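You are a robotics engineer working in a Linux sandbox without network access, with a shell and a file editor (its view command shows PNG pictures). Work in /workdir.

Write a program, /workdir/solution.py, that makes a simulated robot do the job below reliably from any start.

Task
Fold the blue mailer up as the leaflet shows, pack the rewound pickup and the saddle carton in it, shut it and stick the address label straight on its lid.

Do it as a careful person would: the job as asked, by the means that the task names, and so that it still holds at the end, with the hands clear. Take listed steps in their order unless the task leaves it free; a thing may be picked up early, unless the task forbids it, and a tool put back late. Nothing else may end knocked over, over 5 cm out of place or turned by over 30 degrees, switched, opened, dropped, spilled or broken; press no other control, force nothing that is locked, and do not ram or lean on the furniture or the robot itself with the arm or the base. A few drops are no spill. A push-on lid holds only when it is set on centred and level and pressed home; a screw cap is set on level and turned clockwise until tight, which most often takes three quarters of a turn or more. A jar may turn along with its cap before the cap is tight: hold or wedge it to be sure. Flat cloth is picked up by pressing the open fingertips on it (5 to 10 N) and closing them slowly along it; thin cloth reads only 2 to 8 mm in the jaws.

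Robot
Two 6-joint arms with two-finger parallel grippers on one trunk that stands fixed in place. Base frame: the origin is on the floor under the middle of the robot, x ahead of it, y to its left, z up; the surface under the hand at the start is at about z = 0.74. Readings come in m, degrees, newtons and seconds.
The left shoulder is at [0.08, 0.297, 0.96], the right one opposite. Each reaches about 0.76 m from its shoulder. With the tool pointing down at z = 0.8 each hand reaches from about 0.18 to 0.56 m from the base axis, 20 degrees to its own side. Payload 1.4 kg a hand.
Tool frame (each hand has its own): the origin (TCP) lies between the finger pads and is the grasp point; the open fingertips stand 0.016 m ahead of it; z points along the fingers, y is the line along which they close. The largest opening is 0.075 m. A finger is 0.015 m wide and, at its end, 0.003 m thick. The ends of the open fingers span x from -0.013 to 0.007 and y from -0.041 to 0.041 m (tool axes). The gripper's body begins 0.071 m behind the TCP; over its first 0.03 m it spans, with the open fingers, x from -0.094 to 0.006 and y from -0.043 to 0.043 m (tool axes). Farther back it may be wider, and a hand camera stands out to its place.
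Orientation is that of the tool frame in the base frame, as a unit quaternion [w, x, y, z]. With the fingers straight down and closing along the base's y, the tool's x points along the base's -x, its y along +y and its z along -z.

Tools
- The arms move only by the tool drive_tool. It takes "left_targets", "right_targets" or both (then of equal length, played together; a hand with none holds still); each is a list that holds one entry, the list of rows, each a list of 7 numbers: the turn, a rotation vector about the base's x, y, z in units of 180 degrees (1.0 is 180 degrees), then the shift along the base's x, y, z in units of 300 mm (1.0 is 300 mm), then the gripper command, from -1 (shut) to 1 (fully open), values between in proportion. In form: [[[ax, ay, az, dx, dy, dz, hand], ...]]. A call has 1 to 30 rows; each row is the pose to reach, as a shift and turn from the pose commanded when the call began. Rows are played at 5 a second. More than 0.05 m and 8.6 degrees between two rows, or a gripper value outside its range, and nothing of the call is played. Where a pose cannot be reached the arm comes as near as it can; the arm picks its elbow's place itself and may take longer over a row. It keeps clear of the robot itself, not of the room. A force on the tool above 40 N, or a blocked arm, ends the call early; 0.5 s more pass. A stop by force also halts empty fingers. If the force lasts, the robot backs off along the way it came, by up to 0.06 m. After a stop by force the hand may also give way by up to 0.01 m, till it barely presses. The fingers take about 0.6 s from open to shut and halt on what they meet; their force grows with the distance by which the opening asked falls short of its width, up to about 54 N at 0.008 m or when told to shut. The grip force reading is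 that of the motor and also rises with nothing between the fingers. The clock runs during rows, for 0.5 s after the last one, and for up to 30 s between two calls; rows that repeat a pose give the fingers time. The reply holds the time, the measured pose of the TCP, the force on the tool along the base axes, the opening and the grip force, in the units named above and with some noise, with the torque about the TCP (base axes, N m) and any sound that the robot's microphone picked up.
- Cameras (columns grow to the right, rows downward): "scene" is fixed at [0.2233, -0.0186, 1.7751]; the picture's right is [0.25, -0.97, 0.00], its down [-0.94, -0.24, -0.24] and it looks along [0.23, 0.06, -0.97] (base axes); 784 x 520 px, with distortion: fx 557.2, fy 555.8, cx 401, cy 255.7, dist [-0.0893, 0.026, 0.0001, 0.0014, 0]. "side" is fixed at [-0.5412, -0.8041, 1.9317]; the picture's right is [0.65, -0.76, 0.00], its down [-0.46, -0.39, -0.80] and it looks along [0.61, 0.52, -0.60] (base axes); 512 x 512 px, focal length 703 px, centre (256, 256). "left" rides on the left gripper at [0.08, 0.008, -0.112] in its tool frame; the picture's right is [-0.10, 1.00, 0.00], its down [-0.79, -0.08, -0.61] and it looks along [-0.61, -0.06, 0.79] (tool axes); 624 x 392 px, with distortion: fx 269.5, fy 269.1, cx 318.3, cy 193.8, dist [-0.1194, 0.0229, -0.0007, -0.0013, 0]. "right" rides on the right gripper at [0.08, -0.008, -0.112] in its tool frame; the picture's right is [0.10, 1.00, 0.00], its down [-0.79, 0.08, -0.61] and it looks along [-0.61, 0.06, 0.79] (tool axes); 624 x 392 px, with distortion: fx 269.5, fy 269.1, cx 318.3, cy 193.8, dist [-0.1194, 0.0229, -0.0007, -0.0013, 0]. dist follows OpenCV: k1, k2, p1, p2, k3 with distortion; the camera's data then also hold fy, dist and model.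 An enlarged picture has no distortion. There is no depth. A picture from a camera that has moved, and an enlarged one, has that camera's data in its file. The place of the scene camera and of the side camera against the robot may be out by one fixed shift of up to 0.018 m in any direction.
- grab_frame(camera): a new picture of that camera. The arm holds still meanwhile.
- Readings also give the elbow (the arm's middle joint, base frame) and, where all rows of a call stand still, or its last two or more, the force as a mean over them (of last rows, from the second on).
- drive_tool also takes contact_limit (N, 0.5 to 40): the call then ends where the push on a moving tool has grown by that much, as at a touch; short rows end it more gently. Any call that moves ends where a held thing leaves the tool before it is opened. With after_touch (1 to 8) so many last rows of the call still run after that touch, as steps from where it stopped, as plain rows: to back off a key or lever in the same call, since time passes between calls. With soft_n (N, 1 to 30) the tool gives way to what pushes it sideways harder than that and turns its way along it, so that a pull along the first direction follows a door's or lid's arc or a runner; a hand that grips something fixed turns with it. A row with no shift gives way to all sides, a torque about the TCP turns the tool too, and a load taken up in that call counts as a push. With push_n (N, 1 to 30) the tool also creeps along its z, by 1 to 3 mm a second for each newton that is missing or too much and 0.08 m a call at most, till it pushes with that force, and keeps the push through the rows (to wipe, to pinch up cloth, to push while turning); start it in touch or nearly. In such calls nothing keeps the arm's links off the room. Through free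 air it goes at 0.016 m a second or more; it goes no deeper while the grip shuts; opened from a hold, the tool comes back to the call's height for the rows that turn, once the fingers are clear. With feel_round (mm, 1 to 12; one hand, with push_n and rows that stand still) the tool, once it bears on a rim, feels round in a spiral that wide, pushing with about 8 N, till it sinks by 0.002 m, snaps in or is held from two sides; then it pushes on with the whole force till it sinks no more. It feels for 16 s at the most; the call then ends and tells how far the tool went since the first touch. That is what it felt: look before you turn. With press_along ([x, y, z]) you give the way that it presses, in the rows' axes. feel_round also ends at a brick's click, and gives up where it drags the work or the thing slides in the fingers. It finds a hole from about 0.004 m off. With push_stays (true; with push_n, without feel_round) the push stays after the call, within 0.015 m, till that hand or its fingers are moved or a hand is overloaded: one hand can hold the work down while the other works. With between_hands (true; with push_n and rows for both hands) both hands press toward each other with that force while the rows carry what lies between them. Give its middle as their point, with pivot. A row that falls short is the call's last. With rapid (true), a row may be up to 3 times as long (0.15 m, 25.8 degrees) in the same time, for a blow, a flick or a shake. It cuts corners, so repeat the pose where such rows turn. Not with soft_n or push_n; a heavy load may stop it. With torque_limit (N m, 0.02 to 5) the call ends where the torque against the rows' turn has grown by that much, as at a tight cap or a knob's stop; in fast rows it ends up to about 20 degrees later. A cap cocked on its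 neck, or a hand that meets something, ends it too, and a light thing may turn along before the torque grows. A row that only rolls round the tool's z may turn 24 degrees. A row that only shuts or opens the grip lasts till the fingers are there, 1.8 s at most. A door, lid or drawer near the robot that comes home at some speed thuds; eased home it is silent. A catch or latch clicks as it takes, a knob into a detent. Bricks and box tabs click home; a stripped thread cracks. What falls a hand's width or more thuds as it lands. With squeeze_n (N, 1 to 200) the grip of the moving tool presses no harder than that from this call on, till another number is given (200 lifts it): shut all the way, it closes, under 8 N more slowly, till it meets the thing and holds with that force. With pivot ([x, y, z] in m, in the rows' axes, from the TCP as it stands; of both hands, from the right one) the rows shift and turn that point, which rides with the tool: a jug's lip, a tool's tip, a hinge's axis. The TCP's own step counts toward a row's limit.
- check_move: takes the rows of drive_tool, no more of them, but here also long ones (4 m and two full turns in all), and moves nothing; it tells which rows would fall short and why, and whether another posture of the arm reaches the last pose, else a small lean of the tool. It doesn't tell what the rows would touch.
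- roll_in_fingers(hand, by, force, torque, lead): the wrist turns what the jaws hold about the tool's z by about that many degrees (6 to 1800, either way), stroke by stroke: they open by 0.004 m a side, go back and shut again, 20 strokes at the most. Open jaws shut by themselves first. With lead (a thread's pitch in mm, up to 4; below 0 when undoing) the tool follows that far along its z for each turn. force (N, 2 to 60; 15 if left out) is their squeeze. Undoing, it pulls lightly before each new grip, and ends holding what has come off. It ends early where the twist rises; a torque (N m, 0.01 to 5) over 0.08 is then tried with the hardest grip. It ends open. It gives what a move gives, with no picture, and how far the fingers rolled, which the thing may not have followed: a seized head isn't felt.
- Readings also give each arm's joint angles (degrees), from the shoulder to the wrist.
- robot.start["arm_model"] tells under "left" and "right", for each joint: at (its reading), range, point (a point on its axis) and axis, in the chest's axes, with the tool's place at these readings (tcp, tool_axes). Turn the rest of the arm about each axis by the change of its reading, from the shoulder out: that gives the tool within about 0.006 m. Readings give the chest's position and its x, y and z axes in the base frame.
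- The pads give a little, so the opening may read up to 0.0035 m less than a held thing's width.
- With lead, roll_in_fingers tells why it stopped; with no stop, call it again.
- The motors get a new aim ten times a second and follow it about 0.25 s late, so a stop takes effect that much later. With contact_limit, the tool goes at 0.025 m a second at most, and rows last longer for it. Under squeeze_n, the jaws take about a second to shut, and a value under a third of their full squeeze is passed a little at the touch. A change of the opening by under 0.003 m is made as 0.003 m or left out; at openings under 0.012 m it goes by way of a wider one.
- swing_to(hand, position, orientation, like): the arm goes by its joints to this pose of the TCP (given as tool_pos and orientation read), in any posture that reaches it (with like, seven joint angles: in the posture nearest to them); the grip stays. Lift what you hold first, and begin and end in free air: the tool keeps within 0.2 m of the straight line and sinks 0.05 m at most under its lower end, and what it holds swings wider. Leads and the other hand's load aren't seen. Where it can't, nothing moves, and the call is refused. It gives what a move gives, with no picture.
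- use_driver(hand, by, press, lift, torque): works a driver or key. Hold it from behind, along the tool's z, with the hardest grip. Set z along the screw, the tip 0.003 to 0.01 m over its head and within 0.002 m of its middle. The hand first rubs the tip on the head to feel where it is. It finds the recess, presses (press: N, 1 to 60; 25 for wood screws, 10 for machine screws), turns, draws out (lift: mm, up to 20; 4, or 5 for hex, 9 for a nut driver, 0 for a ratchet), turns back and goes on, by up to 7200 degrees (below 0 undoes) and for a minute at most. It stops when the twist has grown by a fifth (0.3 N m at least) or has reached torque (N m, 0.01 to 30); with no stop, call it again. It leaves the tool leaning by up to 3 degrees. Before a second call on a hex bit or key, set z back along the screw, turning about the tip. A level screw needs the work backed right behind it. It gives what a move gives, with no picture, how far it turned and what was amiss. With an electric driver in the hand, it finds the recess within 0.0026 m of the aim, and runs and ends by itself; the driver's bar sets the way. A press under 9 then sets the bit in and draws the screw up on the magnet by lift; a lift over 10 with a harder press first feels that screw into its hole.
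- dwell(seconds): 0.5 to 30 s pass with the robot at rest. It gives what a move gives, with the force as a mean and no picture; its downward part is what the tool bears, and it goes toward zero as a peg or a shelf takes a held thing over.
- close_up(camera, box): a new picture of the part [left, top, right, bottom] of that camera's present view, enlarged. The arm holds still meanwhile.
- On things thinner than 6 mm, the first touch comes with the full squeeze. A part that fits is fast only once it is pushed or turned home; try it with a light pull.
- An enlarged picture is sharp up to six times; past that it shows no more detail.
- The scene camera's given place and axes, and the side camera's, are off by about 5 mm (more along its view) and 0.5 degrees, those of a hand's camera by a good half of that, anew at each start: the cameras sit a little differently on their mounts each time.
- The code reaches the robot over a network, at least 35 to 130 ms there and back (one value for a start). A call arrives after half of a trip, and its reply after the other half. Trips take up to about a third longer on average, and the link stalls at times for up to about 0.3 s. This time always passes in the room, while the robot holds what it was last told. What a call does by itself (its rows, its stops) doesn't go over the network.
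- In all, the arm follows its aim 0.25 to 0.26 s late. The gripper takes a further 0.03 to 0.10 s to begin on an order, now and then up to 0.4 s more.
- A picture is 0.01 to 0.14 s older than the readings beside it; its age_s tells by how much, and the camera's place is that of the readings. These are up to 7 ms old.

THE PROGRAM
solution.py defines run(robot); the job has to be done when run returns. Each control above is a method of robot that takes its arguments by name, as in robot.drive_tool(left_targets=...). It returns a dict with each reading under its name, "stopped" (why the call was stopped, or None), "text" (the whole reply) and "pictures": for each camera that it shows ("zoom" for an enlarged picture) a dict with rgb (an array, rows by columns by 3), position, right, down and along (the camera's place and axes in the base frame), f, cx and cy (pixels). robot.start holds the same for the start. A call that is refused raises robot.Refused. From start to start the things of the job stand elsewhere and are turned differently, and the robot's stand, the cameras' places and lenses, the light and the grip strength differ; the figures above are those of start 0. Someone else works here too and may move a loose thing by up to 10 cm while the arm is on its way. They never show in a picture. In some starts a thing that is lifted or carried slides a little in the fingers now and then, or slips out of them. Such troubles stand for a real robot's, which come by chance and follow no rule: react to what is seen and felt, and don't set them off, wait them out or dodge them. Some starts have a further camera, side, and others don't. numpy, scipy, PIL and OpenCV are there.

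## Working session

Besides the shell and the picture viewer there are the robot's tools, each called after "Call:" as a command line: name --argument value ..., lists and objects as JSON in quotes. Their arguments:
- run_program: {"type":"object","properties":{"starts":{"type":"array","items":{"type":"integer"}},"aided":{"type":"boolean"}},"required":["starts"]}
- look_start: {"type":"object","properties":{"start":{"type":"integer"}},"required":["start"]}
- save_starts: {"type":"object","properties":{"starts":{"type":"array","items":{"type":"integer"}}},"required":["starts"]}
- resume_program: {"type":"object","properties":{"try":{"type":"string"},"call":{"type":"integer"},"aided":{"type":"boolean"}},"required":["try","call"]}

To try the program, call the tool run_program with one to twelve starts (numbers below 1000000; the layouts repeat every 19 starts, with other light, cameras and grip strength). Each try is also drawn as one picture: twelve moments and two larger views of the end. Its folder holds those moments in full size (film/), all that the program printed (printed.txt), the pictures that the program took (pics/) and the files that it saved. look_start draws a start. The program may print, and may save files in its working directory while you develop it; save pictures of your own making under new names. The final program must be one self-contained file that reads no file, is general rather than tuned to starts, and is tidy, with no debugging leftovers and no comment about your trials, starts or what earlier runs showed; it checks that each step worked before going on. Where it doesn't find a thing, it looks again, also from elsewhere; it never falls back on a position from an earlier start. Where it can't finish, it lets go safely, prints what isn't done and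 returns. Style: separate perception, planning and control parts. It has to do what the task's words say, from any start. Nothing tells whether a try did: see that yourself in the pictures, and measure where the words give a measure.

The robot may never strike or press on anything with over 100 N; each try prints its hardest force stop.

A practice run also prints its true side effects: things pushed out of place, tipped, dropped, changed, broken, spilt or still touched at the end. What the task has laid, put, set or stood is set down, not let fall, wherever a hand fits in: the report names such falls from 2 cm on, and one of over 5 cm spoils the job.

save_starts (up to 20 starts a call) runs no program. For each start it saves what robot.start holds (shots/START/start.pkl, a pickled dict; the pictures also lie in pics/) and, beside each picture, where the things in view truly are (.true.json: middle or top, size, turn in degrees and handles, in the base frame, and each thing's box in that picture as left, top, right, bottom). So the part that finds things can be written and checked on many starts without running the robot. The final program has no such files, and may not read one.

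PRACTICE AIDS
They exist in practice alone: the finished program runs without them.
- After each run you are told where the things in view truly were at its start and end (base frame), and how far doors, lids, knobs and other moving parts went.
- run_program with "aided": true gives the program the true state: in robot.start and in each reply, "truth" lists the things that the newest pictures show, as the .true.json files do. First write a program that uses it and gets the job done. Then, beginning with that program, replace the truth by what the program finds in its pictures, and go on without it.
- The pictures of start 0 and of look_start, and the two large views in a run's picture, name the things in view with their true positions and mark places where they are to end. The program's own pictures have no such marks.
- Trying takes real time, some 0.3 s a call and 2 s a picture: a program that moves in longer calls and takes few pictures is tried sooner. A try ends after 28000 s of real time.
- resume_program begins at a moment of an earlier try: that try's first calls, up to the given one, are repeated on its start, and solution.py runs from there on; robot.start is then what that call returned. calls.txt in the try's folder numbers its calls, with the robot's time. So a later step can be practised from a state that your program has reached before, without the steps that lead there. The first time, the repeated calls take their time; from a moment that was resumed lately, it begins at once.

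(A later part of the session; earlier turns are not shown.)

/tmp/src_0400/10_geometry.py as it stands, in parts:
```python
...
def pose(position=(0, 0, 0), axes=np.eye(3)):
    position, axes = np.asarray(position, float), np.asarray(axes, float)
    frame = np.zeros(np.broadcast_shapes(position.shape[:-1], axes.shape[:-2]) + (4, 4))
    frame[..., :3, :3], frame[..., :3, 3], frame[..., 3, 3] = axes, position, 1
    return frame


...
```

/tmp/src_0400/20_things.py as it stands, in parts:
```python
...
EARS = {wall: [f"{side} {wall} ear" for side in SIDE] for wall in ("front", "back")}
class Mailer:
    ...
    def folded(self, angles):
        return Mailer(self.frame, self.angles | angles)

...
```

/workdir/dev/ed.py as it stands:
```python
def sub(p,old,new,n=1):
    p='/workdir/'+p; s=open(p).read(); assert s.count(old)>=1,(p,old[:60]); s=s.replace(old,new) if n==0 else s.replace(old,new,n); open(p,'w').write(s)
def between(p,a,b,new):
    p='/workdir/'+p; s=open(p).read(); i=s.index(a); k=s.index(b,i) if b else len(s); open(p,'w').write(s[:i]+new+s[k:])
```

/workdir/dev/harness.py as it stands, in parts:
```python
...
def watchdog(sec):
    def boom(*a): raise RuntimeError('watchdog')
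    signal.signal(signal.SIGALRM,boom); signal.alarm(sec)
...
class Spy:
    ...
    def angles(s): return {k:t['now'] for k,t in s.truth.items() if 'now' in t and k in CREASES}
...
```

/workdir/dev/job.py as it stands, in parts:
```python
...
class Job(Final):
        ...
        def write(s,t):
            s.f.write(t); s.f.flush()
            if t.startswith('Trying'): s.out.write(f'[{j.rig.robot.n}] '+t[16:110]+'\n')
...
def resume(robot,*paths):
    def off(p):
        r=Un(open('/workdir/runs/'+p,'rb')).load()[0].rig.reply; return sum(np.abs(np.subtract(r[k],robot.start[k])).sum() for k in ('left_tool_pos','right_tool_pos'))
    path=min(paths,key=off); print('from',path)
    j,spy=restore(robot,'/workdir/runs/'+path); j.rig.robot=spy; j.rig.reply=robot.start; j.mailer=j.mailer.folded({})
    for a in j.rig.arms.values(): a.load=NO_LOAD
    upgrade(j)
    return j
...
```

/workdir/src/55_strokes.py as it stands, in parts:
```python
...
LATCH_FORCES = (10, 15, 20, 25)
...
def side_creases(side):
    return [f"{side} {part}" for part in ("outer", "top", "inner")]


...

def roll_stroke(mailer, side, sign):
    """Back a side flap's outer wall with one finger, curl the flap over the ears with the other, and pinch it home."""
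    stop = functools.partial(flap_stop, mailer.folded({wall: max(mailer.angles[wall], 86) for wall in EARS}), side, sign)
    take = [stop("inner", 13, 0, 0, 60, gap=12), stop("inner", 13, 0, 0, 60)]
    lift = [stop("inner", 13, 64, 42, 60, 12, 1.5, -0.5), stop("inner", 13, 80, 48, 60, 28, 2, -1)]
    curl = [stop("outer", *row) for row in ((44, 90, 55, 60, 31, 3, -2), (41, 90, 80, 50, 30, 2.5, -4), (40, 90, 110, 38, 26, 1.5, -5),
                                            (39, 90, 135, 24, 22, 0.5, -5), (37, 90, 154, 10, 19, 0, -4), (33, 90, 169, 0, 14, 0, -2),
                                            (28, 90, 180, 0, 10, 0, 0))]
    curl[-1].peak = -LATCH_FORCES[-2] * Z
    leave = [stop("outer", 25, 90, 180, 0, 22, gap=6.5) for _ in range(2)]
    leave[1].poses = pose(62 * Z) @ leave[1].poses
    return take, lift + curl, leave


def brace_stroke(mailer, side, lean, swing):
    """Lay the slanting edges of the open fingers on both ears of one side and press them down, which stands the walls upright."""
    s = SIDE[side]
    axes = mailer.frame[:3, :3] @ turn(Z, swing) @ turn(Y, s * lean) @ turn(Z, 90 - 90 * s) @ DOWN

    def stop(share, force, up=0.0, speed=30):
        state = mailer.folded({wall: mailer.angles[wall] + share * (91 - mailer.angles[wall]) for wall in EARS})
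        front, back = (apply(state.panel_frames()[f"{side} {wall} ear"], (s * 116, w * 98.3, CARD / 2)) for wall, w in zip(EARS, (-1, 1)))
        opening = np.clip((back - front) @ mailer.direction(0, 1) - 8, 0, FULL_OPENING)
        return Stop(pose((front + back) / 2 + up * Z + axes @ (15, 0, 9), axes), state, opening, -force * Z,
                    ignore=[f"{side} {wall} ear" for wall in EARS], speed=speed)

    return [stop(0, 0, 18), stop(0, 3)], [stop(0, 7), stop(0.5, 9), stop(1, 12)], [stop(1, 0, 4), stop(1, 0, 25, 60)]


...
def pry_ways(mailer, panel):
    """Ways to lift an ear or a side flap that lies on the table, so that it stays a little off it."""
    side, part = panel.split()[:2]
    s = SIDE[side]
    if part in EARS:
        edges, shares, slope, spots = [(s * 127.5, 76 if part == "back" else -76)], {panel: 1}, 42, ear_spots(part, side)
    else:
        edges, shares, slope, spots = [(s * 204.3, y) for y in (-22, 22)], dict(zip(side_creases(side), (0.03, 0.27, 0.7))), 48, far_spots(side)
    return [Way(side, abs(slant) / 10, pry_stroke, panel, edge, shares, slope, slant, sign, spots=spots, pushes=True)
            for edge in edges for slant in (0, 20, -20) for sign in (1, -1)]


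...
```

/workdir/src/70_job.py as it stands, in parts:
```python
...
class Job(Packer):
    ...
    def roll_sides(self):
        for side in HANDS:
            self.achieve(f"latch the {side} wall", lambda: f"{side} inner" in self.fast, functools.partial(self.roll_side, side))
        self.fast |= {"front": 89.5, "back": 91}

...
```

```bash
cd /workdir && cat runs/096_start6/printed.txt | cut -c1-150 | sed 's/ M\[[^ ]*//'
```

```text
from 094_start6/ck_fold_ears.pkl
cost 1.8
WAY left pry_stroke['leftinner',(-204.3,-22),48,0,-1] (413,-67,-100) 7@180c-90
[176] seen r d[1,2,0]y-0 front=79 back=72
[177] pin 12@-90c-22  r[45,-5,0] e[0,-5,-4] F[1,0,20] o0.0 
[179] seen l d[-2,-2,-3]y-0 front=78 back=72
[180] 1/4 l[-191,-21,31] e[-2,1,4] F[0,1,2] o43.0 
[181] 2/4 l[-191,-23,3] e[-2,-1,0] F[-1,-2,4] o43.0 
[182] 3/4 l[-178,-23,4] e[0,-1,1] F[-6,3,4] o43.6 
[183] 4/4 l[-178,-23,4] e[0,-1,1] F[-8,1,3] o43.6 
[184] push 7.2N l[-177,-23,6] e[0,-1,-1] F[-7,1,-3] o43.6 
[185] push 7.4N l[-176,-23,15] e[0,-1,-2] F[-8,-1,0] o43.6 li=4/10
[186] push 7.6N l[-174,-23,24] e[0,-1,-1] F[-8,0,0] o43.6 li=10/16 lt=11/7
[187] push 7.8N l[-168,-23,34] e[0,-1,-2] F[-7,0,1] o43.6 li=17/25 lt=16/10
[188] push 8.1N l[-160,-23,43] e[2,-1,-1] F[-6,-1,4] o43.6 li=31/33 lt=17/13
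[189] 1/1 l[-171,-23,51] e[0,-1,-5] F[0,3,-2] o43.0 li=11/14 lt=3/4
[190] seen l d[0,0,1]y0 front=78 back=72 li=15?9
CK 190 190
[193] seen r d[2,1,2]y0 front=78 back=69 li=15?9
[194] pin 24@-120c-112  r[46,-5,2] e[1,-5,-3] F[1,-2,21] o0.0 
WAY left stand_stroke['left',-1] (414,-68,-100) 58@-156c-73 60@-157c-73 62@-157c-73
[196] seen l d[3,-1,-3]y-1 front=80 back=68 li=16!11
[197] 1/2 l[-223,-1,12] e[-1,-1,-1] F[-1,2,0] o0.0 li=11/15
[198] 2/2 l[-195,1,10] e[-2,1,2] F[-1,0,1] o0.0 
[199] 1/6 l[-169,-1,40] e[-4,-1,-3] F[-1,0,-2] o0.0 li=21/15 lt=11/36 lo=15/10
[200] 2/6 l[-152,1,47] e[-4,1,-2] F[-3,2,-1] o0.0 lt=10/42 lo=30/22
[201] 3/6 l[-129,-1,59] e[1,-1,0] F[-1,-1,-2] o0.0 lt=7/45 lo=53/40
[202] 4/6 l[-101,-3,70] e[2,-3,-1] F[-3,2,-2] o0.0 lt=7/48 lo=78/62
[203] 5/6 l[-84,-2,73] e[-2,-2,-1] F[-2,-1,-1] o0.0 lt=7/50 lo=92/78
[204] 6/6 l[-74,-2,71] e[-7,-2,1] F[-6,-1,2] o0.0 lt=11/52 lo=99/90
[206] 1/2 l[-95,0,72] e[1,0,-3] F[0,3,-1] o0.0 lt=5/40 lo=84/70 front=69/80
[207] 2/2 l[-138,0,66] e[1,0,1] F[1,-2,1] o0.0 li=13/20 lt=4/10 lo=56/50 front=69/80
[208] seen l d[-4,0,2]y0 front=80!69 back=61 lo=55 lt=4?8 li=14?8
CK 208 208
cost 6.7
WAY right brace_stroke['right',42,0] (413,-67,-101) 42@-0c180
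[211] seen r d[-1,1,2]y0 front=71 back=62 lo=55 lt=4?8 li=14?8
[212] 1/2 r[65,5,76] e[0,0,-3] F[-1,1,-1] o66.4 
[213] 2/2 r[66,3,60] e[2,-2,-2] F[0,-2,3] o66.4 
[214] 1/3 r[67,1,58] e[3,-4,-4] F[1,-2,8] o66.2 
[215] 2/3 r[67,0,53] e[3,-2,-4] F[0,1,8] o42.4 back=76/76
[216] 3/3 r[69,0,47] e[4,-1,-4] F[1,0,13] o20.6 
WAY left roll_stroke['left',-1] (413,-67,-100) 64@-146c-63 61@-132c-57 46@-116c-71 40@-90c-90
[218] seen l d[2,1,-1]y-0 front=85 back=81 lo=52 li=14
[219] 1/2 l[-142,-1,60] e[2,-1,2] F[1,-1,1] o0.0 
[220] 2/2 l[-134,-2,60] e[-1,-2,-2] F[0,0,0] o0.0 
[221] 1/9 l[-105,-4,64] e[2,-4,-4] F[-1,2,-2] o12.0 lt=4/42 lo=77/64
[222] 2/9 l[-90,-2,63] e[-1,-2,0] F[-2,-1,2] o27.6 lt=8/48 lo=90/80
[223] 3/9 l[-84,-2,60] e[-5,-2,1] F[-7,-2,5] o30.6 li=22/14 lt=20/55 lo=91/90
[224] 4/9 l[-76,1,55] e[0,1,1] F[-3,-2,4] o30.2 li=24/14 lt=56/80 lo=91/90
[225] 5/9 l[-77,0,49] e[-1,0,0] F[-2,1,5] o24.6 li=24/20 lt=92/90 lo=91/90
  !![226] stopped in row 5 (left hand): the held thing left the tool; the commanded pose is now the measured one ['stopped in row 5 (left hand): the h
[228] 6/9 l[-76,2,47] e[0,2,2] F[-1,0,5] o21.0 li=41/45 lt=96/90 lo=88/90
  !![229] stopped in row 5 (left hand): the held thing left the tool; the commanded pose is now the measured one ['stopped in row 5 (left hand): the h
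[231] 7/9 l[-75,4,45] e[1,4,5] F[-1,-1,5] o18.4 li=53/64 lt=98/90 lo=89/90
[232] 8/9 l[-75,4,44] e[2,4,9] F[-1,-2,6] o15.4 li=64/79 lt=97/90 lo=89/90
[233] 9/9 l[-75,5,44] e[4,5,15] F[-3,-4,7] o14.6 li=67/90 lt=94/90 lo=90/90
[234] latch l[-75,5,44] e[4,5,15] F[-3,-4,6] o14.6 li=67/90
[235] latch l[-76,7,42] e[3,7,12] F[1,0,3] o16.6 li=62/90 lt=98/90
[236] latch l[-76,6,41] e[4,6,12] F[-1,-1,6] o16.6 li=62/90 lt=98/90
[237] latch l[-75,4,39] e[4,4,14] F[-2,-4,17] o16.6 li=62/90 lt=98/90
[238] latch l[-77,3,37] e[3,3,14] F[-2,-6,24] o16.6 li=62/90 lt=98/90
[239] latch l[-76,2,26] e[3,2,5] F[0,-2,20] o20.0 li=62/90 lt=98/90
[240] latch l[-76,3,26] e[4,3,7] F[-1,-3,23] o20.4 li=62/90 lt=98/90
[241] latch l[-74,7,34] e[6,7,4] F[0,2,-1] o16.8 li=81/90 lt=85/90
[242] latch l[-77,4,32] e[3,4,3] F[0,0,0] o8.6 li=112/90 lt=68/90
[243] latch l[-75,3,31] e[4,3,2] F[1,0,0] o14.8 li=99/90 lt=72/90
[244] latch l[-77,3,31] e[2,3,2] F[2,2,0] o8.6 li=112/90 lt=68/90
[245] latch l[-78,2,29] e[1,2,4] F[-1,-2,12] o8.6 li=112/90 lt=68/90
[246] latch l[-79,0,27] e[1,0,4] F[-2,-3,19] o8.8 li=111/90 lt=69/90
[247] latch l[-80,-1,26] e[-1,-1,4] F[-2,-3,23] o8.8 li=109/90 lt=72/90
[248] latch l[-81,0,25] e[-1,0,6] F[-2,-4,24] o8.8 li=105/90 lt=76/90
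[249] latch l[-81,-3,26] e[-1,-3,-3] F[-1,-1,-3] o15.0 li=101/90 lt=78/90
[250] latch l[-79,-3,26] e[1,-3,-4] F[-1,0,1] o8.8 li=102/90 lt=78/90
[251] latch l[-79,-4,26] e[0,-4,-4] F[0,0,0] o14.8 li=101/90 lt=78/90
[252] latch l[-79,-4,26] e[1,-4,-4] F[1,1,-1] o8.8 li=102/90 lt=78/90
[253] latch l[-79,-6,23] e[0,-6,-2] F[-1,-1,12] o8.8 li=102/90 lt=78/90
[254] latch l[-80,-7,21] e[-1,-7,-2] F[-1,-1,19] o8.8 li=102/90 lt=78/90
[255] latch l[-81,-8,21] e[-1,-8,-1] F[-2,-4,21] o8.8 li=101/90 lt=79/90
[256] latch l[-81,-8,21] e[-1,-8,1] F[-2,-6,23] o8.8 li=101/90 lt=79/90
  !![257] None ['heard: click']
[257] latch l[-81,-5,22] e[-1,-5,-7] F[1,0,-2] o14.8 li=100/90 lt=80/90
[258] 1/2 l[-80,-4,23] e[0,-4,-3] F[1,1,0] o21.8 
[259] 2/2 l[-81,-4,81] e[-1,-4,-7] F[0,0,0] o21.8 
[260] seen l d[1,1,2]y1 front=87 back=84
CK 260 260
```

```bash
cd /workdir && for f in runs/07[0-9]*/log.txt runs/08[0-9]*/log.txt runs/07[0-9]*/printed.txt; do grep -H -A12 ' 10/10 [lr]\[' $f 2>/dev/null | grep -E '10/10|click|2/2 [lr]\[-?[78]' | sed 's/runs.//; s/.log.txt//; s/ M\[[^ ]*//' | cut -c1-130; done | head -70; grep -o '.\{200\}squeeze.\{200\}' runs/096_start6/calls.txt | head -3; sed -n 243,250p runs/096_start6/calls.txt | cut -c1-250
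```

```text
079_start3:[74] 10/10 l[-102,83,21] e[-2,-5,-1] F[-1,-3,2] o2.2 lbe=46/45
081_start1:[68] 10/10 l[-100,77,20] e[-2,-4,2] F[-2,-5,3] o2.1 lbe=46/45
081_start1:[90] 10/10 r[102,83,22] e[2,-6,1] F[0,-3,2] o1.9 rbe=46/45
081_start3:[74] 10/10 l[-102,83,21] e[-2,-6,0] F[-2,-4,2] o2.2 lbe=46/45
081_start3:[186] 10/10 l[-76,2,34] e[3,2,5] F[-2,-2,2] o15.5 lo=90/90 lt=78/90 lbe=90/103 li=90/90
081_start3-  !![190] None ['heard: click']
081_start3-[193] 2/2 l[-80,-1,85] e[0,-1,-4] F[0,0,-2] o21.6 
081_start3:[228] 10/10 r[80,4,33] e[1,4,4] F[1,1,2] o13.0 ro=90/90 rt=70/90 ri=102/90
081_start3-  !![232] None ['heard: click']
081_start7:[58] 10/10 r[99,77,20] e[1,-3,1] F[1,-3,3] o2.2 rbe=46/45
081_start7:[81] 10/10 l[-103,84,23] e[-2,-5,2] F[-1,-3,2] o2.2 lbe=45/45
081_start9:[76] 10/10 l[-100,78,21] e[-2,-3,2] F[-1,-5,2] o2.1 lbe=46/45
081_start9:[87] 10/10 l[-100,77,21] e[-2,-3,2] F[0,-5,1] o2.1 lbe=46/45
081_start9:[109] 10/10 r[103,84,22] e[2,-5,1] F[2,-6,2] o2.1 rbe=46/45
084_start0:[60] 10/10 l[-99,79,20] e[-2,-1,1] F[-2,-2,2] o2.0 lbe=46/45
084_start0:[72] 10/10 l[-98,88,26] e[3,0,4] F[0,1,1] o2.0 lbe=44/45
084_start1:[68] 10/10 l[-101,76,23] e[-3,-4,4] F[-3,-4,4] o1.9 lbe=45/45
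084_start1:[80] 10/10 l[-103,83,24] e[-2,-5,2] F[-1,-4,1] o2.1 lbe=46/45
084_start1:[229] 10/10 l[-77,2,34] e[2,2,6] F[2,1,1] o12.7 li=101/90 lt=71/90 lo=90/90 lbe=90/90
084_start1-  !![236] None ['heard: click']
084_start1-[238] 2/2 l[-80,0,85] e[0,0,-3] F[2,2,-2] o22.1 
084_start1:[283] 10/10 r[81,2,31] e[2,2,3] F[2,-2,-1] o9.3 rbe=90/90 ro=90/90 rt=73/90 ri=107/90
084_start1-  !![295] None ['heard: click']
084_start1-[297] 2/2 r[80,-1,85] e[0,-1,-4] F[1,0,-1] o20.6 
084_start12:[69] 10/10 l[-100,78,22] e[-2,-2,3] F[0,-1,2] o2.1 lbe=46/45
084_start12:[81] 10/10 l[-101,84,24] e[-1,-4,2] F[0,-3,1] o2.0 lbe=46/45
084_start12:[220] 10/10 l[-80,4,34] e[-1,4,6] F[1,3,0] o9.4 lfe=90/94 lo=90/90 lt=70/90 li=110/90 lbe=90/90
084_start12-  !![227] None ['heard: click']
084_start12-[229] 2/2 l[-81,-2,85] e[-1,-2,-4] F[0,0,-3] o22.0 
084_start12:[335] 10/10 r[79,0,30] e[-1,0,2] F[1,1,0] o15.3 rfe=90/90 ro=90/90 rt=80/90 ri=86/90 rbe=90/90
084_start12-  !![347] None ['heard: click']
084_start12-[349] 2/2 r[85,-4,80] e[5,-4,-8] F[0,0,-1] o22.0 
084_start3:[74] 10/10 l[-103,82,22] e[-3,-6,0] F[-2,-4,0] o2.2 lbe=46/45
084_start3:[207] 10/10 l[-70,-3,31] e[9,-3,2] F[2,0,-2] o8.6 back=90/85 lo=90/90 lt=72/90 lbe=90/90 li=108/90
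084_start3-  !![220] None ['heard: click']
084_start3-[222] 2/2 l[-77,-1,85] e[3,-1,-4] F[-1,-1,0] o22.0 
084_start3:[265] 10/10 r[82,1,29] e[2,1,1] F[1,-3,-2] o9.4 ro=90/90 rt=73/90 ri=107/90
084_start3-  !![270] None ['heard: click']
084_start3-[272] 2/2 r[81,-1,85] e[1,-1,-3] F[1,3,-3] o21.6 
084_start7:[59] 10/10 l[-100,77,21] e[-2,-3,2] F[-2,-3,4] o2.2 lbe=45/45
084_start7:[71] 10/10 l[-103,84,24] e[-2,-4,2] F[-1,-3,1] o2.2 lbe=46/45
084_start7:[202] 10/10 l[-80,2,34] e[-1,2,6] F[-5,-5,3] o14.0 lbe=91/90 lo=90/90 lt=74/90 li=96/90
084_start7-  !![206] None ['heard: click']
084_start7-[208] 2/2 l[-82,0,85] e[-2,0,-3] F[-1,0,-2] o22.3 
084_start7:[249] 10/10 r[76,3,34] e[-3,3,5] F[-5,1,-1] o16.2 ro=90/90 rbe=90/90 rt=84/90 rfe=90/90 ri=79/90
084_start7-  !![263] None ['heard: click']
084_start7-[265] 2/2 r[82,-1,83] e[2,-1,-5] F[1,2,-1] o22.0 
084_start9:[76] 10/10 l[-100,78,21] e[-2,-2,2] F[-1,-4,1] o2.1 lbe=46/45
243 650.3 s drive_tool
244 653.1 s drive_tool
245 656.5 s drive_tool
246 658.8 s drive_tool
247 660.6 s drive_tool
248 661.8 s drive_tool
249 667.4 s drive_tool
250 669.8 s drive_tool
```

```bash
cd /workdir && python3 - <<'E'
import sys; sys.path.insert(0,'dev')
from ed import *
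s=open('src/55_strokes.py').read()
a=s.index('def roll_stroke'); b=s.index('def brace_stroke')
s=s[:a]+'''def roll_stroke(mailer, side, sign):
    """Back a side flap's outer wall with one finger, curl the flap over the ears with the other, and pinch it home.

    A crease goes soft once it is bent, so the curl begins close to the top crease, which would otherwise stay straight."""
    outer, top, inner = side_creases(side)
    stop = functools.partial(flap_stop, mailer.folded({wall: max(mailer.angles[wall], 86) for wall in EARS}), side, sign)
    if mailer.angles[top] + mailer.angles[inner] < 65:
        take = [stop("inner", 13, 0, 0, 60, gap=12), stop("inner", 13, 0, 0, 60)]
        lift = [stop("inner", 13, 64, 42, 60, 12, 1.5, -0.5), stop("inner", 13, 80, 48, 60, 28, 2, -1)]
    else:
        take = [stop("outer", 44, 0, 0, 60, 54, gap=14), stop("outer", 44, 0, 0, 60, 54)]
        lift = [stop("outer", 44, 72, 0, 60, 46, 2.5)]
    curl = [stop("outer", *row) for row in ((44, 90, 55, 60, 31, 3, -2), (41, 90, 80, 50, 30, 2.5, -4), (38, 90, 92, 32, 40, 2, -3),
                                            (37, 90, 104, 16, 46, 2, -3), (35, 90, 122, 0, 42, 0, -3), (28, 90, 145, 0, 31, -1, -3),
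                                            (27, 90, 165, 0, 20, 0, 2), (27, 90, 180, 0, 10, 0, 2))]
    curl[-1].peak = -LATCH_FORCES[-2] * Z
    leave = [stop("outer", 25, 90, 180, 0, 40, gap=15) for _ in range(2)]
    leave[1].poses = pose(62 * Z) @ leave[1].poses
    leave[1].mailer = leave[1].mailer.folded({outer: 54, top: 42, inner: 66})
    return take, lift + curl, leave


'''+s[b:]
open('src/55_strokes.py','w').write(s)
E
cat > dev/r.py <<'E'
def run(robot):
    watchdog(900); j=resume(robot,'094_start6/ck_fold_ears.pkl'); play=j.play
    def p(hand,stops,hold=1):
        j.every=1 if len(stops)==10 else 99; Job.play(j,hand,stops,hold)
    Job.play_=Job.play
    def play(s,hand,stops,hold=1):
        s.every=1 if len(stops)==10 else 99; Job.play_(s,hand,stops,hold)
    Job.play=play
    j.roll_sides()
E
sed -i '/play=j.play$/s/; play=j.play//; /def p(hand/,+1d' dev/r.py; cat dev/r.py; dev/mk.sh dev/r.py
```

```text
def run(robot):
    watchdog(900); j=resume(robot,'094_start6/ck_fold_ears.pkl')
    Job.play_=Job.play
    def play(s,hand,stops,hold=1):
        s.every=1 if len(stops)==10 else 99; Job.play_(s,hand,stops,hold)
    Job.play=play
    j.roll_sides()
04:41:55
```

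Call:
resume_program --try "094_start6" --call 170 --aided true

```text
start 6: the program ran to its end; ended at 804 s after 135 calls; force stops 0; side effects: ret box front is still touched; picture: runs/097_start6/film.png
truly, at the start (base frame, m): blue mailer middle [0.386, -0.112, 0.741], turned -69.0 degrees; rewound pickup middle [0.363, 0.195, 0.748], turned -5.0 degrees; blue mailer inside top [0.39, -0.11, 0.743], turned -69.0 degrees; saddle carton middle [0.483, 0.137, 0.748], turned -30.0 degrees; address label middle [0.448, -0.36, 0.815], turned -127.0 degrees; blue mailer left inner wall middle [0.323, 0.053, 0.741], turned to -0.0 degrees (shut 90.0, open 0.0); blue mailer right front ear middle [0.349, -0.236, 0.741], turned to -0.0 degrees (shut 90.0, open 0.0); blue mailer left wall top middle [0.334, 0.023, 0.741], turned to -0.0 degrees (shut 90.0, open 0.0); blue mailer left outer wall middle [0.346, -0.007, 0.741], turned to -0.0 degrees (shut 90.0, open 0.0); blue mailer front wall middle [0.311, -0.141, 0.741], turned to 0.0 degrees (shut 90.0, open 0.0); blue mailer right outer wall middle [0.426, -0.217, 0.741], turned to -0.0 degrees (shut 90.0, open 0.0); blue mailer right wall top middle [0.438, -0.247, 0.741], turned to -0.0 degrees (shut 90.0, open 0.0); blue mailer left back ear middle [0.423, 0.012, 0.741], turned to 0.0 degrees (shut 90.0, open 0.0); blue mailer left front ear middle [0.276, -0.045, 0.741], turned to -0.0 degrees (shut 90.0, open 0.0); blue mailer right inner wall middle [0.449, -0.277, 0.741], turned to -0.0 degrees (shut 90.0, open 0.0); blue mailer right back ear middle [0.497, -0.179, 0.741], turned to 0.0 degrees (shut 90.0, open 0.0)
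truly, at the end (base frame, m): blue mailer middle [0.423, 0.067, 0.742], turned -98.0 degrees; rewound pickup middle [0.498, 0.233, 0.748], turned -89.0 degrees; blue mailer inside top [0.427, 0.066, 0.743], turned -98.0 degrees; saddle carton middle [0.581, 0.235, 0.748], turned 1.0 degrees; address label middle [0.448, -0.36, 0.815], turned -127.0 degrees; blue mailer right wall top middle [0.411, -0.013, 0.8], turned to 79.9 degrees (shut 90.0, open 0.0); blue mailer front wall middle [0.371, 0.074, 0.77], turned to 88.9 degrees (shut 90.0, open 0.0); blue mailer left front ear middle [0.405, 0.15, 0.77], turned to 89.4 degrees (shut 90.0, open 0.0); blue mailer right inner wall middle [0.412, -0.009, 0.773], turned to 99.3 degrees (shut 90.0, open 0.0); blue mailer left wall top middle [0.434, 0.146, 0.8], turned to 79.0 degrees (shut 90.0, open 0.0); blue mailer right outer wall middle [0.411, -0.016, 0.771], turned to 89.6 degrees (shut 90.0, open 0.0); blue mailer left inner wall middle [0.434, 0.142, 0.773], turned to 100.2 degrees (shut 90.0, open 0.0); blue mailer right lid wing middle [0.462, -0.033, 0.85], turned to -0.0 degrees (shut 90.0, open 0.0); blue mailer right front ear middle [0.382, -0.008, 0.77], turned to 89.4 degrees (shut 90.0, open 0.0); blue mailer left outer wall middle [0.435, 0.149, 0.771], turned to 89.6 degrees (shut 90.0, open 0.0); blue mailer right back ear middle [0.441, -0.017, 0.77], turned to 89.4 degrees (shut 90.0, open 0.0)
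truly, parts that move: blue mailer left inner wall turns from 90 (shut) to 0 (open) degrees: -0 at the start, -0 to 111.1 on the way, 100.2 at the end; blue mailer right front ear turns from 90 (shut) to 0 (open) degrees: -0 at the start, -0 to 94.4 on the way, 89.4 at the end; blue mailer left wall top turns from 90 (shut) to 0 (open) degrees: -0 at the start, -0 to 88 on the way, 79 at the end; blue mailer left outer wall turns from 90 (shut) to 0 (open) degrees: -0 at the start, -0 to 101.5 on the way, 89.6 at the end; blue mailer front wall turns from 90 (shut) to 0 (open) degrees: 0 at the start, 0 to 89 on the way, 88.9 at the end; blue mailer right outer wall turns from 90 (shut) to 0 (open) degrees: -0 at the start, -0.1 to 90.5 on the way, 89.6 at the end; blue mailer right wall top turns from 90 (shut) to 0 (open) degrees: -0 at the start, -1.5 to 99.2 on the way, 79.9 at the end; blue mailer left back ear turns from 90 (shut) to 0 (open) degrees: 0 at the start, 0 to 121.1 on the way, 89.4 at the end
c179
[279] seen l d[-2,3,-2]y0 front=89 back=87 ro=50 rt=24?8!16 ri=18?7
[280] 4/4 l[-29,-52,45] e[1,1,2] F[0,-2,3] o2.4 M[1,1]y-0t0 rt=16/24
[281] 1/1 l[-31,-52,44] e[-1,1,1] F[0,-2,10] o2.4 M[1,1]y-0t0 rt=16/24
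WAY right roll_stroke['right',1] (420,64,-99) 62@-23c-107 56@-37c-114 43@-72c-103 40@-90c-90
[283] seen r d[1,1,4]y0 front=87 back=87 ro=49 rt=20!16 ri=15
[284] 2/2 r[131,-1,65] e[1,-1,1] F[1,-2,0] o0.0 M[0,0]y-0t0 
[285] 1/10 r[106,-2,69] e[0,-2,2] F[2,-1,2] o12.8 M[0,0]y-0t0 ro=72/64 rt=16/42
[286] 2/10 r[85,-2,65] e[-2,-2,4] F[2,0,3] o27.8 M[0,0]y-0t0 ro=90/80 rt=17/48
[287] 3/10 r[78,-2,60] e[0,-2,1] F[4,-2,5] o31.0 M[0,0]y-0t0 ro=90/90 rt=30/55 ri=28/15
[288] 4/10 r[77,0,54] e[1,0,0] F[3,0,4] o28.8 M[-1,0]y1t0 ro=90/90 rt=54/80 ri=38/15
[289] 5/10 r[71,-1,47] e[2,-1,-3] F[4,-3,3] o38.2 M[-1,0]y1t0 ro=90/90 rt=73/90 ri=36/15
[290] 6/10 r[64,-1,43] e[1,-1,-2] F[4,1,2] o44.8 M[-1,0]y1t0 ro=90/90 rt=80/90 ri=35/15
[291] 7/10 r[65,-1,34] e[2,-1,-3] F[0,-1,2] o40.8 M[-1,0]y1t0 ro=89/90 rt=98/90 ri=36/32
[292] 8/10 r[72,-1,26] e[3,-1,-3] F[-2,1,3] o30.2 M[-1,0]y1t0 ro=90/90 rt=99/90 ri=50/55
  !![293] stopped in row 6 (right hand): the held thing left the tool; the commanded pose is now the measured one ['stopped in row 6 (right hand): the held thing left the tool; the commanded pose is now the measured one']
[295] 9/10 r[76,0,30] e[1,0,2] F[3,0,0] o20.4 M[-1,1]y1t1 ro=89/90 rt=76/90 ri=89/75
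  !![296] stopped in row 2 (right hand): the held thing left the tool; the commanded pose is now the measured one ['stopped in row 2 (right hand): the held thing left the tool; the commanded pose is now the measured one']
  !![297] stopped in row 2 (right hand): the held thing left the tool; the commanded pose is now the measured one ['stopped in row 2 (right hand): the held thing left the tool; the commanded pose is now the measured one']
[298] 10/10 r[80,3,31] e[1,3,3] F[-2,2,-1] o10.4 M[-1,1]y1t0 ro=90/90 rt=70/90 ri=108/90
[299] latch r[80,2,31] e[1,2,2] F[-1,1,1] o8.4 M[-2,1]y1t0 rt=68/90 ri=112/90
[300] latch r[78,2,31] e[-1,2,2] F[-2,1,0] o15.2 M[-1,1]y1t0 rt=72/90 ri=99/90
[301] latch r[80,2,31] e[1,2,2] F[1,-1,2] o9.2 M[-2,1]y1t0 rt=70/90 ri=110/90
  !![302] None ['heard: click']
[302] latch r[80,0,25] e[1,0,1] F[0,1,11] o9.4 M[-2,1]y1t0 rt=80/90 ri=100/90
[303] latch r[82,-1,24] e[2,-1,-5] F[-2,1,0] o14.6 M[-2,1]y1t0 rt=80/90 ri=99/90
[304] 2/2 r[82,-1,84] e[2,-1,-5] F[0,-1,-1] o39.6 M[-2,1]y1t0 
[305] seen r d[-1,-1,1]y-0 front=90 back=88
CK 305 305
```

```bash
cd /workdir && cat runs/097_start6/printed.txt | grep -E 'WAY|/10|latch|click|push|Try|UNS|!' | cut -c1-130 | sed 's/ M\[[^ ]*//'
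```

```text
WAY left pry_stroke['leftinner',(-204.3,-22),48,0,-1] (413,-67,-100) 7@180c-90
[185] push 8.0N l[-161,-25,42] e[0,-3,-3] F[-7,0,3] o43.6 li=29/33 lt=16/13
WAY left stand_stroke['left',-1] (414,-68,-101) 58@-156c-73 60@-157c-73 62@-157c-73
[193] seen l d[4,-1,-3]y-0 front=79 back=68 li=16!10
[197] 2/2 l[-138,0,66] e[1,0,1] F[1,-1,1] o0.0 li=12/20 lt=4/10 lo=56/50 front=69/79 back=64/68
[198] seen l d[-4,-1,3]y0 front=79!69 back=61 lo=54 lt=4?8 li=13?8
WAY right brace_stroke['right',42,0] (413,-67,-101) 42@-0c180
WAY left roll_stroke['left',-1] (413,-66,-101) 64@-146c-63 61@-132c-57 49@-122c-66 40@-90c-90
[207] 1/10 l[-107,-5,65] e[1,-5,-4] F[-1,1,-2] o12.0 lt=4/42 lo=77/64
[208] 2/10 l[-91,-1,63] e[-2,-1,0] F[-4,-1,1] o27.6 lt=8/48 lo=90/80
[209] 3/10 l[-84,-1,60] e[-5,-1,1] F[-7,-2,4] o30.4 li=20/12 lt=19/55 lo=92/90
[210] 4/10 l[-76,0,55] e[1,0,1] F[-1,3,2] o30.0 li=21/12 lt=59/80 lo=91/90
[211] 5/10 l[-69,-1,48] e[0,-1,-2] F[-1,-2,2] o39.8 li=22/12 lt=80/90 lo=91/90
[212] 6/10 l[-63,-2,42] e[1,-2,-2] F[-2,-1,3] o46.2 li=27/14 lt=87/90 lo=90/90
[213] 7/10 l[-64,-2,35] e[-1,-2,-1] F[-2,-2,2] o41.6 li=44/32 lt=88/90 lo=90/90
[214] 8/10 l[-73,-1,29] e[-4,-1,0] F[0,0,3] o29.4 li=63/55 lt=88/90 lo=90/90
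[215] 9/10 l[-77,1,29] e[-2,1,1] F[1,1,1] o18.8 li=82/75 lt=83/90 lo=90/90
  !![216] stopped in row 2 (left hand): the held thing left the tool; the commanded pose is now the measured one ['stopped in row 
[218] 10/10 l[-79,3,32] e[0,3,4] F[0,0,-1] o9.2 li=110/90 lt=70/90 lo=90/90
[219] latch l[-80,3,32] e[0,3,3] F[1,2,1] o8.6 li=110/90 lt=70/90
[220] latch l[-78,3,31] e[2,3,3] F[2,1,0] o14.8 li=102/90 lt=70/90
[221] latch l[-80,3,31] e[0,3,3] F[1,1,-1] o8.8 li=111/90 lt=69/90
[222] latch l[-80,1,29] e[0,1,5] F[-2,-1,13] o8.8 li=111/90 lt=69/90
[223] latch l[-81,-1,27] e[-2,-1,5] F[-2,-3,17] o8.8 li=108/90 lt=72/90
  !![224] None ['heard: click']
[224] latch l[-82,-1,25] e[-3,-1,5] F[-1,-3,20] o9.0 li=100/90 lt=80/90
[225] latch l[-81,-1,28] e[-1,-1,-1] F[2,2,-3] o14.6 li=100/90 lt=80/90
WAY left strokes[] (414,-70,-100)->(420,60,-100) 23@-166c178
WAY right pry_stroke['rightinner',(204.3,-22),48,-20,1] (419,63,-99) 21@-71c-93
[250] push 9.0N r[165,-28,43] e[4,-6,-1] F[10,-2,3] o43.6 rt=15/13 ri=26/33
[251] push 9.3N r[163,-28,45] e[1,-6,1] F[10,-2,4] o43.6 rt=12/13 ri=32/33
WAY right pry_stroke['rightinner',(204.3,-22),48,-20,1] (418,61,-99) 21@-71c-93
[262] push 7.9N r[157,-28,43] e[-5,-6,0] F[3,2,2] o43.2 rt=11/10 ri=42/37
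WAY right stand_stroke['right',1] (419,64,-99) 58@-24c-107 59@-12c-99 61@-12c-99 62@-23c-107
[274] 2/2 r[137,-1,65] e[-1,-1,0] F[0,0,-1] o0.0 ro=50/50 rt=16/10
[275] UNSEEN r d[0,0,0]y0 front=89 back=88 ro=50?12 rt=10?12!16 ri=20?12
[276] seen s d[2,-2,-1]y0 front=89 back=87 ro=55!50 rt=27?9!16 ri=20?8
WAY left edge_hold_stroke['front',89,(-30,-93),42,-38,1,10] (417,63,-100) 38@-178c179
[279] seen l d[-2,3,-2]y0 front=89 back=87 ro=50 rt=24?8!16 ri=18?7
WAY right roll_stroke['right',1] (420,64,-99) 62@-23c-107 56@-37c-114 43@-72c-103 40@-90c-90
[283] seen r d[1,1,4]y0 front=87 back=87 ro=49 rt=20!16 ri=15
[285] 1/10 r[106,-2,69] e[0,-2,2] F[2,-1,2] o12.8 ro=72/64 rt=16/42
[286] 2/10 r[85,-2,65] e[-2,-2,4] F[2,0,3] o27.8 ro=90/80 rt=17/48
[287] 3/10 r[78,-2,60] e[0,-2,1] F[4,-2,5] o31.0 ro=90/90 rt=30/55 ri=28/15
[288] 4/10 r[77,0,54] e[1,0,0] F[3,0,4] o28.8 ro=90/90 rt=54/80 ri=38/15
[289] 5/10 r[71,-1,47] e[2,-1,-3] F[4,-3,3] o38.2 ro=90/90 rt=73/90 ri=36/15
[290] 6/10 r[64,-1,43] e[1,-1,-2] F[4,1,2] o44.8 ro=90/90 rt=80/90 ri=35/15
[291] 7/10 r[65,-1,34] e[2,-1,-3] F[0,-1,2] o40.8 ro=89/90 rt=98/90 ri=36/32
[292] 8/10 r[72,-1,26] e[3,-1,-3] F[-2,1,3] o30.2 ro=90/90 rt=99/90 ri=50/55
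  !![293] stopped in row 6 (right hand): the held thing left the tool; the commanded pose is now the measured one ['stopped in row
[295] 9/10 r[76,0,30] e[1,0,2] F[3,0,0] o20.4 ro=89/90 rt=76/90 ri=89/75
  !![296] stopped in row 2 (right hand): the held thing left the tool; the commanded pose is now the measured one ['stopped in row
  !![297] stopped in row 2 (right hand): the held thing left the tool; the commanded pose is now the measured one ['stopped in row
[298] 10/10 r[80,3,31] e[1,3,3] F[-2,2,-1] o10.4 ro=90/90 rt=70/90 ri=108/90
[299] latch r[80,2,31] e[1,2,2] F[-1,1,1] o8.4 rt=68/90 ri=112/90
[300] latch r[78,2,31] e[-1,2,2] F[-2,1,0] o15.2 rt=72/90 ri=99/90
[301] latch r[80,2,31] e[1,2,2] F[1,-1,2] o9.2 rt=70/90 ri=110/90
  !![302] None ['heard: click']
[302] latch r[80,0,25] e[1,0,1] F[0,1,11] o9.4 rt=80/90 ri=100/90
[303] latch r[82,-1,24] e[2,-1,-5] F[-2,1,0] o14.6 rt=80/90 ri=99/90
```

```bash
cd /workdir && sed -i 's/(0.03, 0.27, 0.7))), 48, far/(0.03, 0.27, 0.7))), 51, far/' src/55_strokes.py; for s in 14 5; do echo "== $s"; awk '/===== raise_walls/{exit} {print}' runs/094_start$s/log.txt | cut -c1-190 | grep -v '^CK'; done
```

```text
== 14
===== get_ready
survey 167.5 300.0 feeder[434, -343]-69/[436, -348, 777] -69 t0 carton[443, 215]12/[446, 203, 748] 12 t0 pickup[210, 179]171/[215, 170, 748] -7 t0
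cal [0.8 1.7] 13
survey 177.5 297.5 feeder[446, -336]-68/[436, -348, 777] -69 t0 carton[441, 215]13/[446, 203, 748] 12 t0 pickup[210, 174]173/[215, 170, 748] -7 t0
===== clear_table
WAY left transfer_stroke['pickup',-14,180] (237,-47,-107) 14@100c-80 14@-163c17
transfer pickup left (-14, 180)
[42] spot pickup left True [208.  176.2] 170 d [-2.2  2.2] true [215, 170, 748] -7 t0
[43] 4/4 l[-206,-93,7] e[0,-1,1] F[0,0,1] o18.1 M[0,0]y0t0 
[44] 1/1 l[-207,-95,25] e[-1,-3,-3] F[0,0,-2] o18.1 M[0,0]y0t0 
[47] 4/4 l[-372,227,7] e[-2,0,2] F[0,0,1] o18.1 M[0,0]y0t0 
[48] 1/1 l[-370,226,6] e[0,0,0] F[1,-2,-1] o22.6 M[0,0]y0t0 
[49] 2/2 l[-371,225,76] e[-1,-1,-5] F[-1,9,-2] o22.6 M[0,0]y0t0 
moved pickup -> [560.  242.5] -90 False
WAY left transfer_stroke['carton',0,0] (237,-47,-107) 0@-180c-60 0@-180c17
transfer carton left (0, 0)
[51] spot carton left True [437.5 213.8] 13 d [-3.8 -1.5] true [446, 203, 748] 12 t0
[52] 4/4 l[-307,115,7] e[1,-2,1] F[0,-2,1] o42.9 M[0,0]y0t0 
[53] 1/1 l[-308,113,23] e[0,-4,-5] F[0,5,-2] o42.9 M[0,0]y0t0 
[55] 4/4 l[-369,228,19] e[1,1,14] F[1,-7,5] o42.9 M[0,0]y0t0 
[56] 1/1 l[-369,224,6] e[1,-3,0] F[1,-3,0] o47.8 M[0,0]y0t0 
[57] 2/2 l[-370,225,76] e[0,-1,-5] F[1,-4,-1] o47.8 M[0,0]y0t0 
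moved carton -> [560.  242.5] 90 False
== 5
===== get_ready
survey 192.5 385.0 feeder[561, -223]-94/[545, -214, 777] -93 t0 carton[603, 282]165/[584, 284, 748] -14 t0 pickup[477, 256]86/[461, 262, 748] -91 t0
cal [0.6 1. ] 13
survey 185.0 372.5 feeder[543, -231]-95/[545, -214, 777] -93 t0 carton[596, 266]164/[584, 284, 748] -14 t0 pickup[471, 242]86/[461, 262, 748] -91 t0
===== clear_table
WAY left transfer_stroke['pickup',0,0] (341,121,-98) 0@-180c3 0@-180c-82
transfer pickup left (0, 0)
[42] spot pickup left True [471.9 245. ] 86 d [0.7 2.8] true [461, 262, 748] -91 t0
[43] 4/4 l[-141,115,9] e[0,2,3] F[0,-1,1] o18.2 M[0,0]y-0t0 
[44] 1/1 l[-141,110,22] e[0,-3,-6] F[0,5,-3] o18.2 M[1,-3]y-0t0 
[46] 4/4 l[-231,131,10] e[0,2,5] F[0,2,2] o18.2 M[1,-3]y-0t0 
[47] 1/1 l[-231,131,10] e[0,2,4] F[1,-1,1] o22.4 M[1,-3]y-0t0 
[48] 2/2 l[-230,126,75] e[1,-3,-6] F[1,0,-1] o22.4 M[1,-3]y-0t0 
moved pickup -> [500.  332.5] 0 False
WAY left transfer_stroke['carton',26,180] (341,121,-98) 26@-98c-98 26@-127c-127
transfer carton left (26, 180)
[50] spot carton left True [651. 249.] 163 d [ 54.5 -17.2] true [665, 263, 748] -15 t0
Trying again to set the carton aside: the carton was not where it had been.
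[54] seen s d[1,-2,0]y1 
```

```bash
cd /workdir && awk '/===== raise_walls/{f=1} f{print}' runs/094_start8/log.txt | cut -c1-190 | head -70
```

```text
===== raise_walls
cost 5.8
WAY left pry_stroke['leftbackear',(-127.5,76),42,0,-1] (267,-51,-79) 7@-180c-90
[58] seen r d[0,-1,0]y0 
[59] pin 24@30c-88  r[13,13,1] e[3,3,-4] F[0,0,21] o0.0 M[0,0]y-0t0 
[61] seen l d[1,-1,0]y-0 
[62] 4/4 l[-103,76,1] e[-3,0,-2] F[-7,0,1] o43.1 M[1,0]y0t0 
[67] push 8.2N l[-91,76,33] e[0,0,1] F[-6,0,3] o43.1 M[1,0]y0t0 lbe=42/42
[68] 1/1 l[-100,76,40] e[2,0,-2] F[2,1,-1] o42.5 M[1,0]y0t0 lbe=19/12
[69] seen l d[-1,2,0]y0 lbe=19
CK 69 69
[73] seen r d[1,-2,0]y0 lbe=19
[74] pin 24@-60c-20  r[17,4,2] e[7,-6,-3] F[1,-1,23] o0.0 M[0,1]y-0t0 
WAY left raise_stroke['back','left',88,(109,88),45,31,-1] (265,-52,-79) 15@142c-92 53@140c-113 60@171c-157 61@165c-128
[76] seen l d[0,-1,-1]y-0 lbe=20
[78] 10/10 l[-104,82,23] e[-3,-6,1] F[-1,-5,2] o1.9 M[0,2]y-1t0 lbe=46/45
[79] 7/7 l[-113,57,29] e[-4,1,-8] F[3,2,-4] o1.9 M[0,2]y-1t0 back=86/88 lbe=-5/20
[81] 7/7 l[-146,80,51] e[0,-2,-3] F[2,-4,1] o26.0 M[0,2]y-1t0 back=45/48 lbe=6/8
[82] seen l d[2,3,1]y0 back=43 lbe=8?12
CK 82 82
cost 0.0
WAY left tip_stroke[-45] (268,-54,-79) 0@-180c113
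[86] seen l d[-3,1,-1]y-0 back=45 lbe=6
[87] 2/2 l[-44,109,63] e[1,-1,2] F[-1,-1,1] o0.0 M[0,-1]y-0t0 
[88] 3/3 l[-46,132,11] e[-1,-2,2] F[-2,-2,1] o0.0 M[1,0]y-0t19 back=26/42
[89] 1/1 l[-46,133,23] e[-1,-2,-4] F[0,-1,-1] o0.0 M[1,0]y1t19 back=33/42
[90] seen l d[-1,2,-1]y0 base=20 back=35 lbe=6
CK 90 90
r [32, 76, 100, 0, -1] 11 2=platform:-15b47 8=platform:-10b104 9=platform:-46b74 10=platform:-34b47
r [32, 76, 90, 0, -1] 11 2=platform:-15b47 8=platform:-10b104 9=platform:-49b74 10=platform:-36b47
r [32, 76, 100, 22, -1] 11 2=platform:-7b47 8=j2:0 9=j2:-3 10=j2:-3
r [32, 76, 90, 22, -1] 11 2=platform:-7b47 8=j2:0 9=j2:-3 10=j2:-3
Trying again to raise the front wall: no way to reach the card.
[94] seen s d[0,-2,2]y-0 base=18 back=33 lbe=6
r [32, 76, 100, 22, -1] 11 2=platform:-12b47 8=j2:0 9=j2:-3 10=j2:-3
r [32, 76, 90, 22, -1] 11 2=platform:-12b47 8=j2:0 9=j2:-4 10=j2:-3
r [32, 76, 100, 0, -1] 11 1=platform:-8b27 2=platform:-18b47 8=platform:-10b74 9=platform:-44b74 10=platform:-36b47
r [32, 76, 90, 0, -1] 11 1=platform:-8b27 2=platform:-18b47 8=platform:-10b74 9=platform:-47b74 10=platform:-38b47
Trying again to raise the front wall: no way to reach the card.
[96] seen s d[0,0,0]y-0 base=18 back=33 lbe=6
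r [32, 76, 100, 22, -1] 11 2=j2:4 8=j2:0 9=j2:-3 10=j2:-3
r [32, 76, 90, 22, -1] 11 2=j2:4 8=j2:0 9=j2:-3 10=j2:-3
r [32, 76, 100, 0, -1] 11 1=platform:-10b27 2=platform:-19b47 8=platform:-10b74 9=platform:-44b74 10=platform:-36b47
r [32, 76, 90, 0, -1] 11 1=platform:-10b27 2=platform:-19b47 8=platform:-10b74 9=platform:-47b74 10=platform:-38b47
Trying again to raise the front wall: no way to reach the card.
[98] seen s d[0,0,0]y0 base=18 back=32 lbe=6
r [32, 76, 100, 22, -1] 11 2=j2:4 8=j2:0 9=j2:-3 10=j2:-3
r [32, 76, 90, 22, -1] 11 2=j2:4 8=j2:0 9=j2:-3 10=j2:-3
r [32, 76, 100, 0, -1] 11 1=platform:-10b27 2=platform:-20b47 8=platform:-10b74 9=platform:-44b74 10=platform:-36b47
r [32, 76, 90, 0, -1] 11 1=platform:-10b27 2=platform:-20b47 8=platform:-10b74 9=platform:-47b74 10=platform:-38b47
Trying again to raise the front wall: no way to reach the card.
[100] seen s d[0,0,0]y-0 base=18 back=32 lbe=6
r [32, 76, 100, 22, -1] 11 2=j2:4 8=j2:0 9=j2:-3 10=j2:-3
r [32, 76, 90, 22, -1] 11 2=j2:4 8=j2:0 9=j2:-3 10=j2:-3
r [32, 76, 100, 0, -1] 11 1=platform:-10b27 2=platform:-20b47 8=platform:-10b74 9=platform:-44b74 10=platform:-36b47
r [32, 76, 90, 0, -1] 11 1=platform:-10b27 2=platform:-20b47 8=platform:-10b74 9=platform:-47b74 10=platform:-38b47
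Trying again to raise the front wall: no way to reach the card.
[102] seen s d[0,0,0]y0 base=18 back=32 lbe=6
  File "solution.py", line 2803, in do
    print('=====',name); getattr(j,name)(); checkpoint(j,j.rig,name); marks.append(f'{name}:{j.rig.robot.n}')
                         ~~~~~~~~~~~~~~~^^
  File "solution.py", line 2500, in raise_walls
    self.achieve("raise the front wall", lambda: self.mailer.angles["front"] > 28 and self.mailer.angles["base"] < 10, self.lay_down, 5)
    ~~~~~~~~~~~~^^^^^^^^^^^^^^^^^^^^^^^^^^^^^^^^^^^^^^^^^^^^^^^^^^^^^^^^^^^^^^^^^^^^^^^^^^^^^^^^^^^^^^^^^^^^^^^^^^^^^^^^^^^^^^^^^^^^^^^^
  File "solution.py", line 2384, in achieve
    raise Trouble(f"could not {aim}")
<run_path>.Trouble: could not raise the front wall

CK fail 102
```

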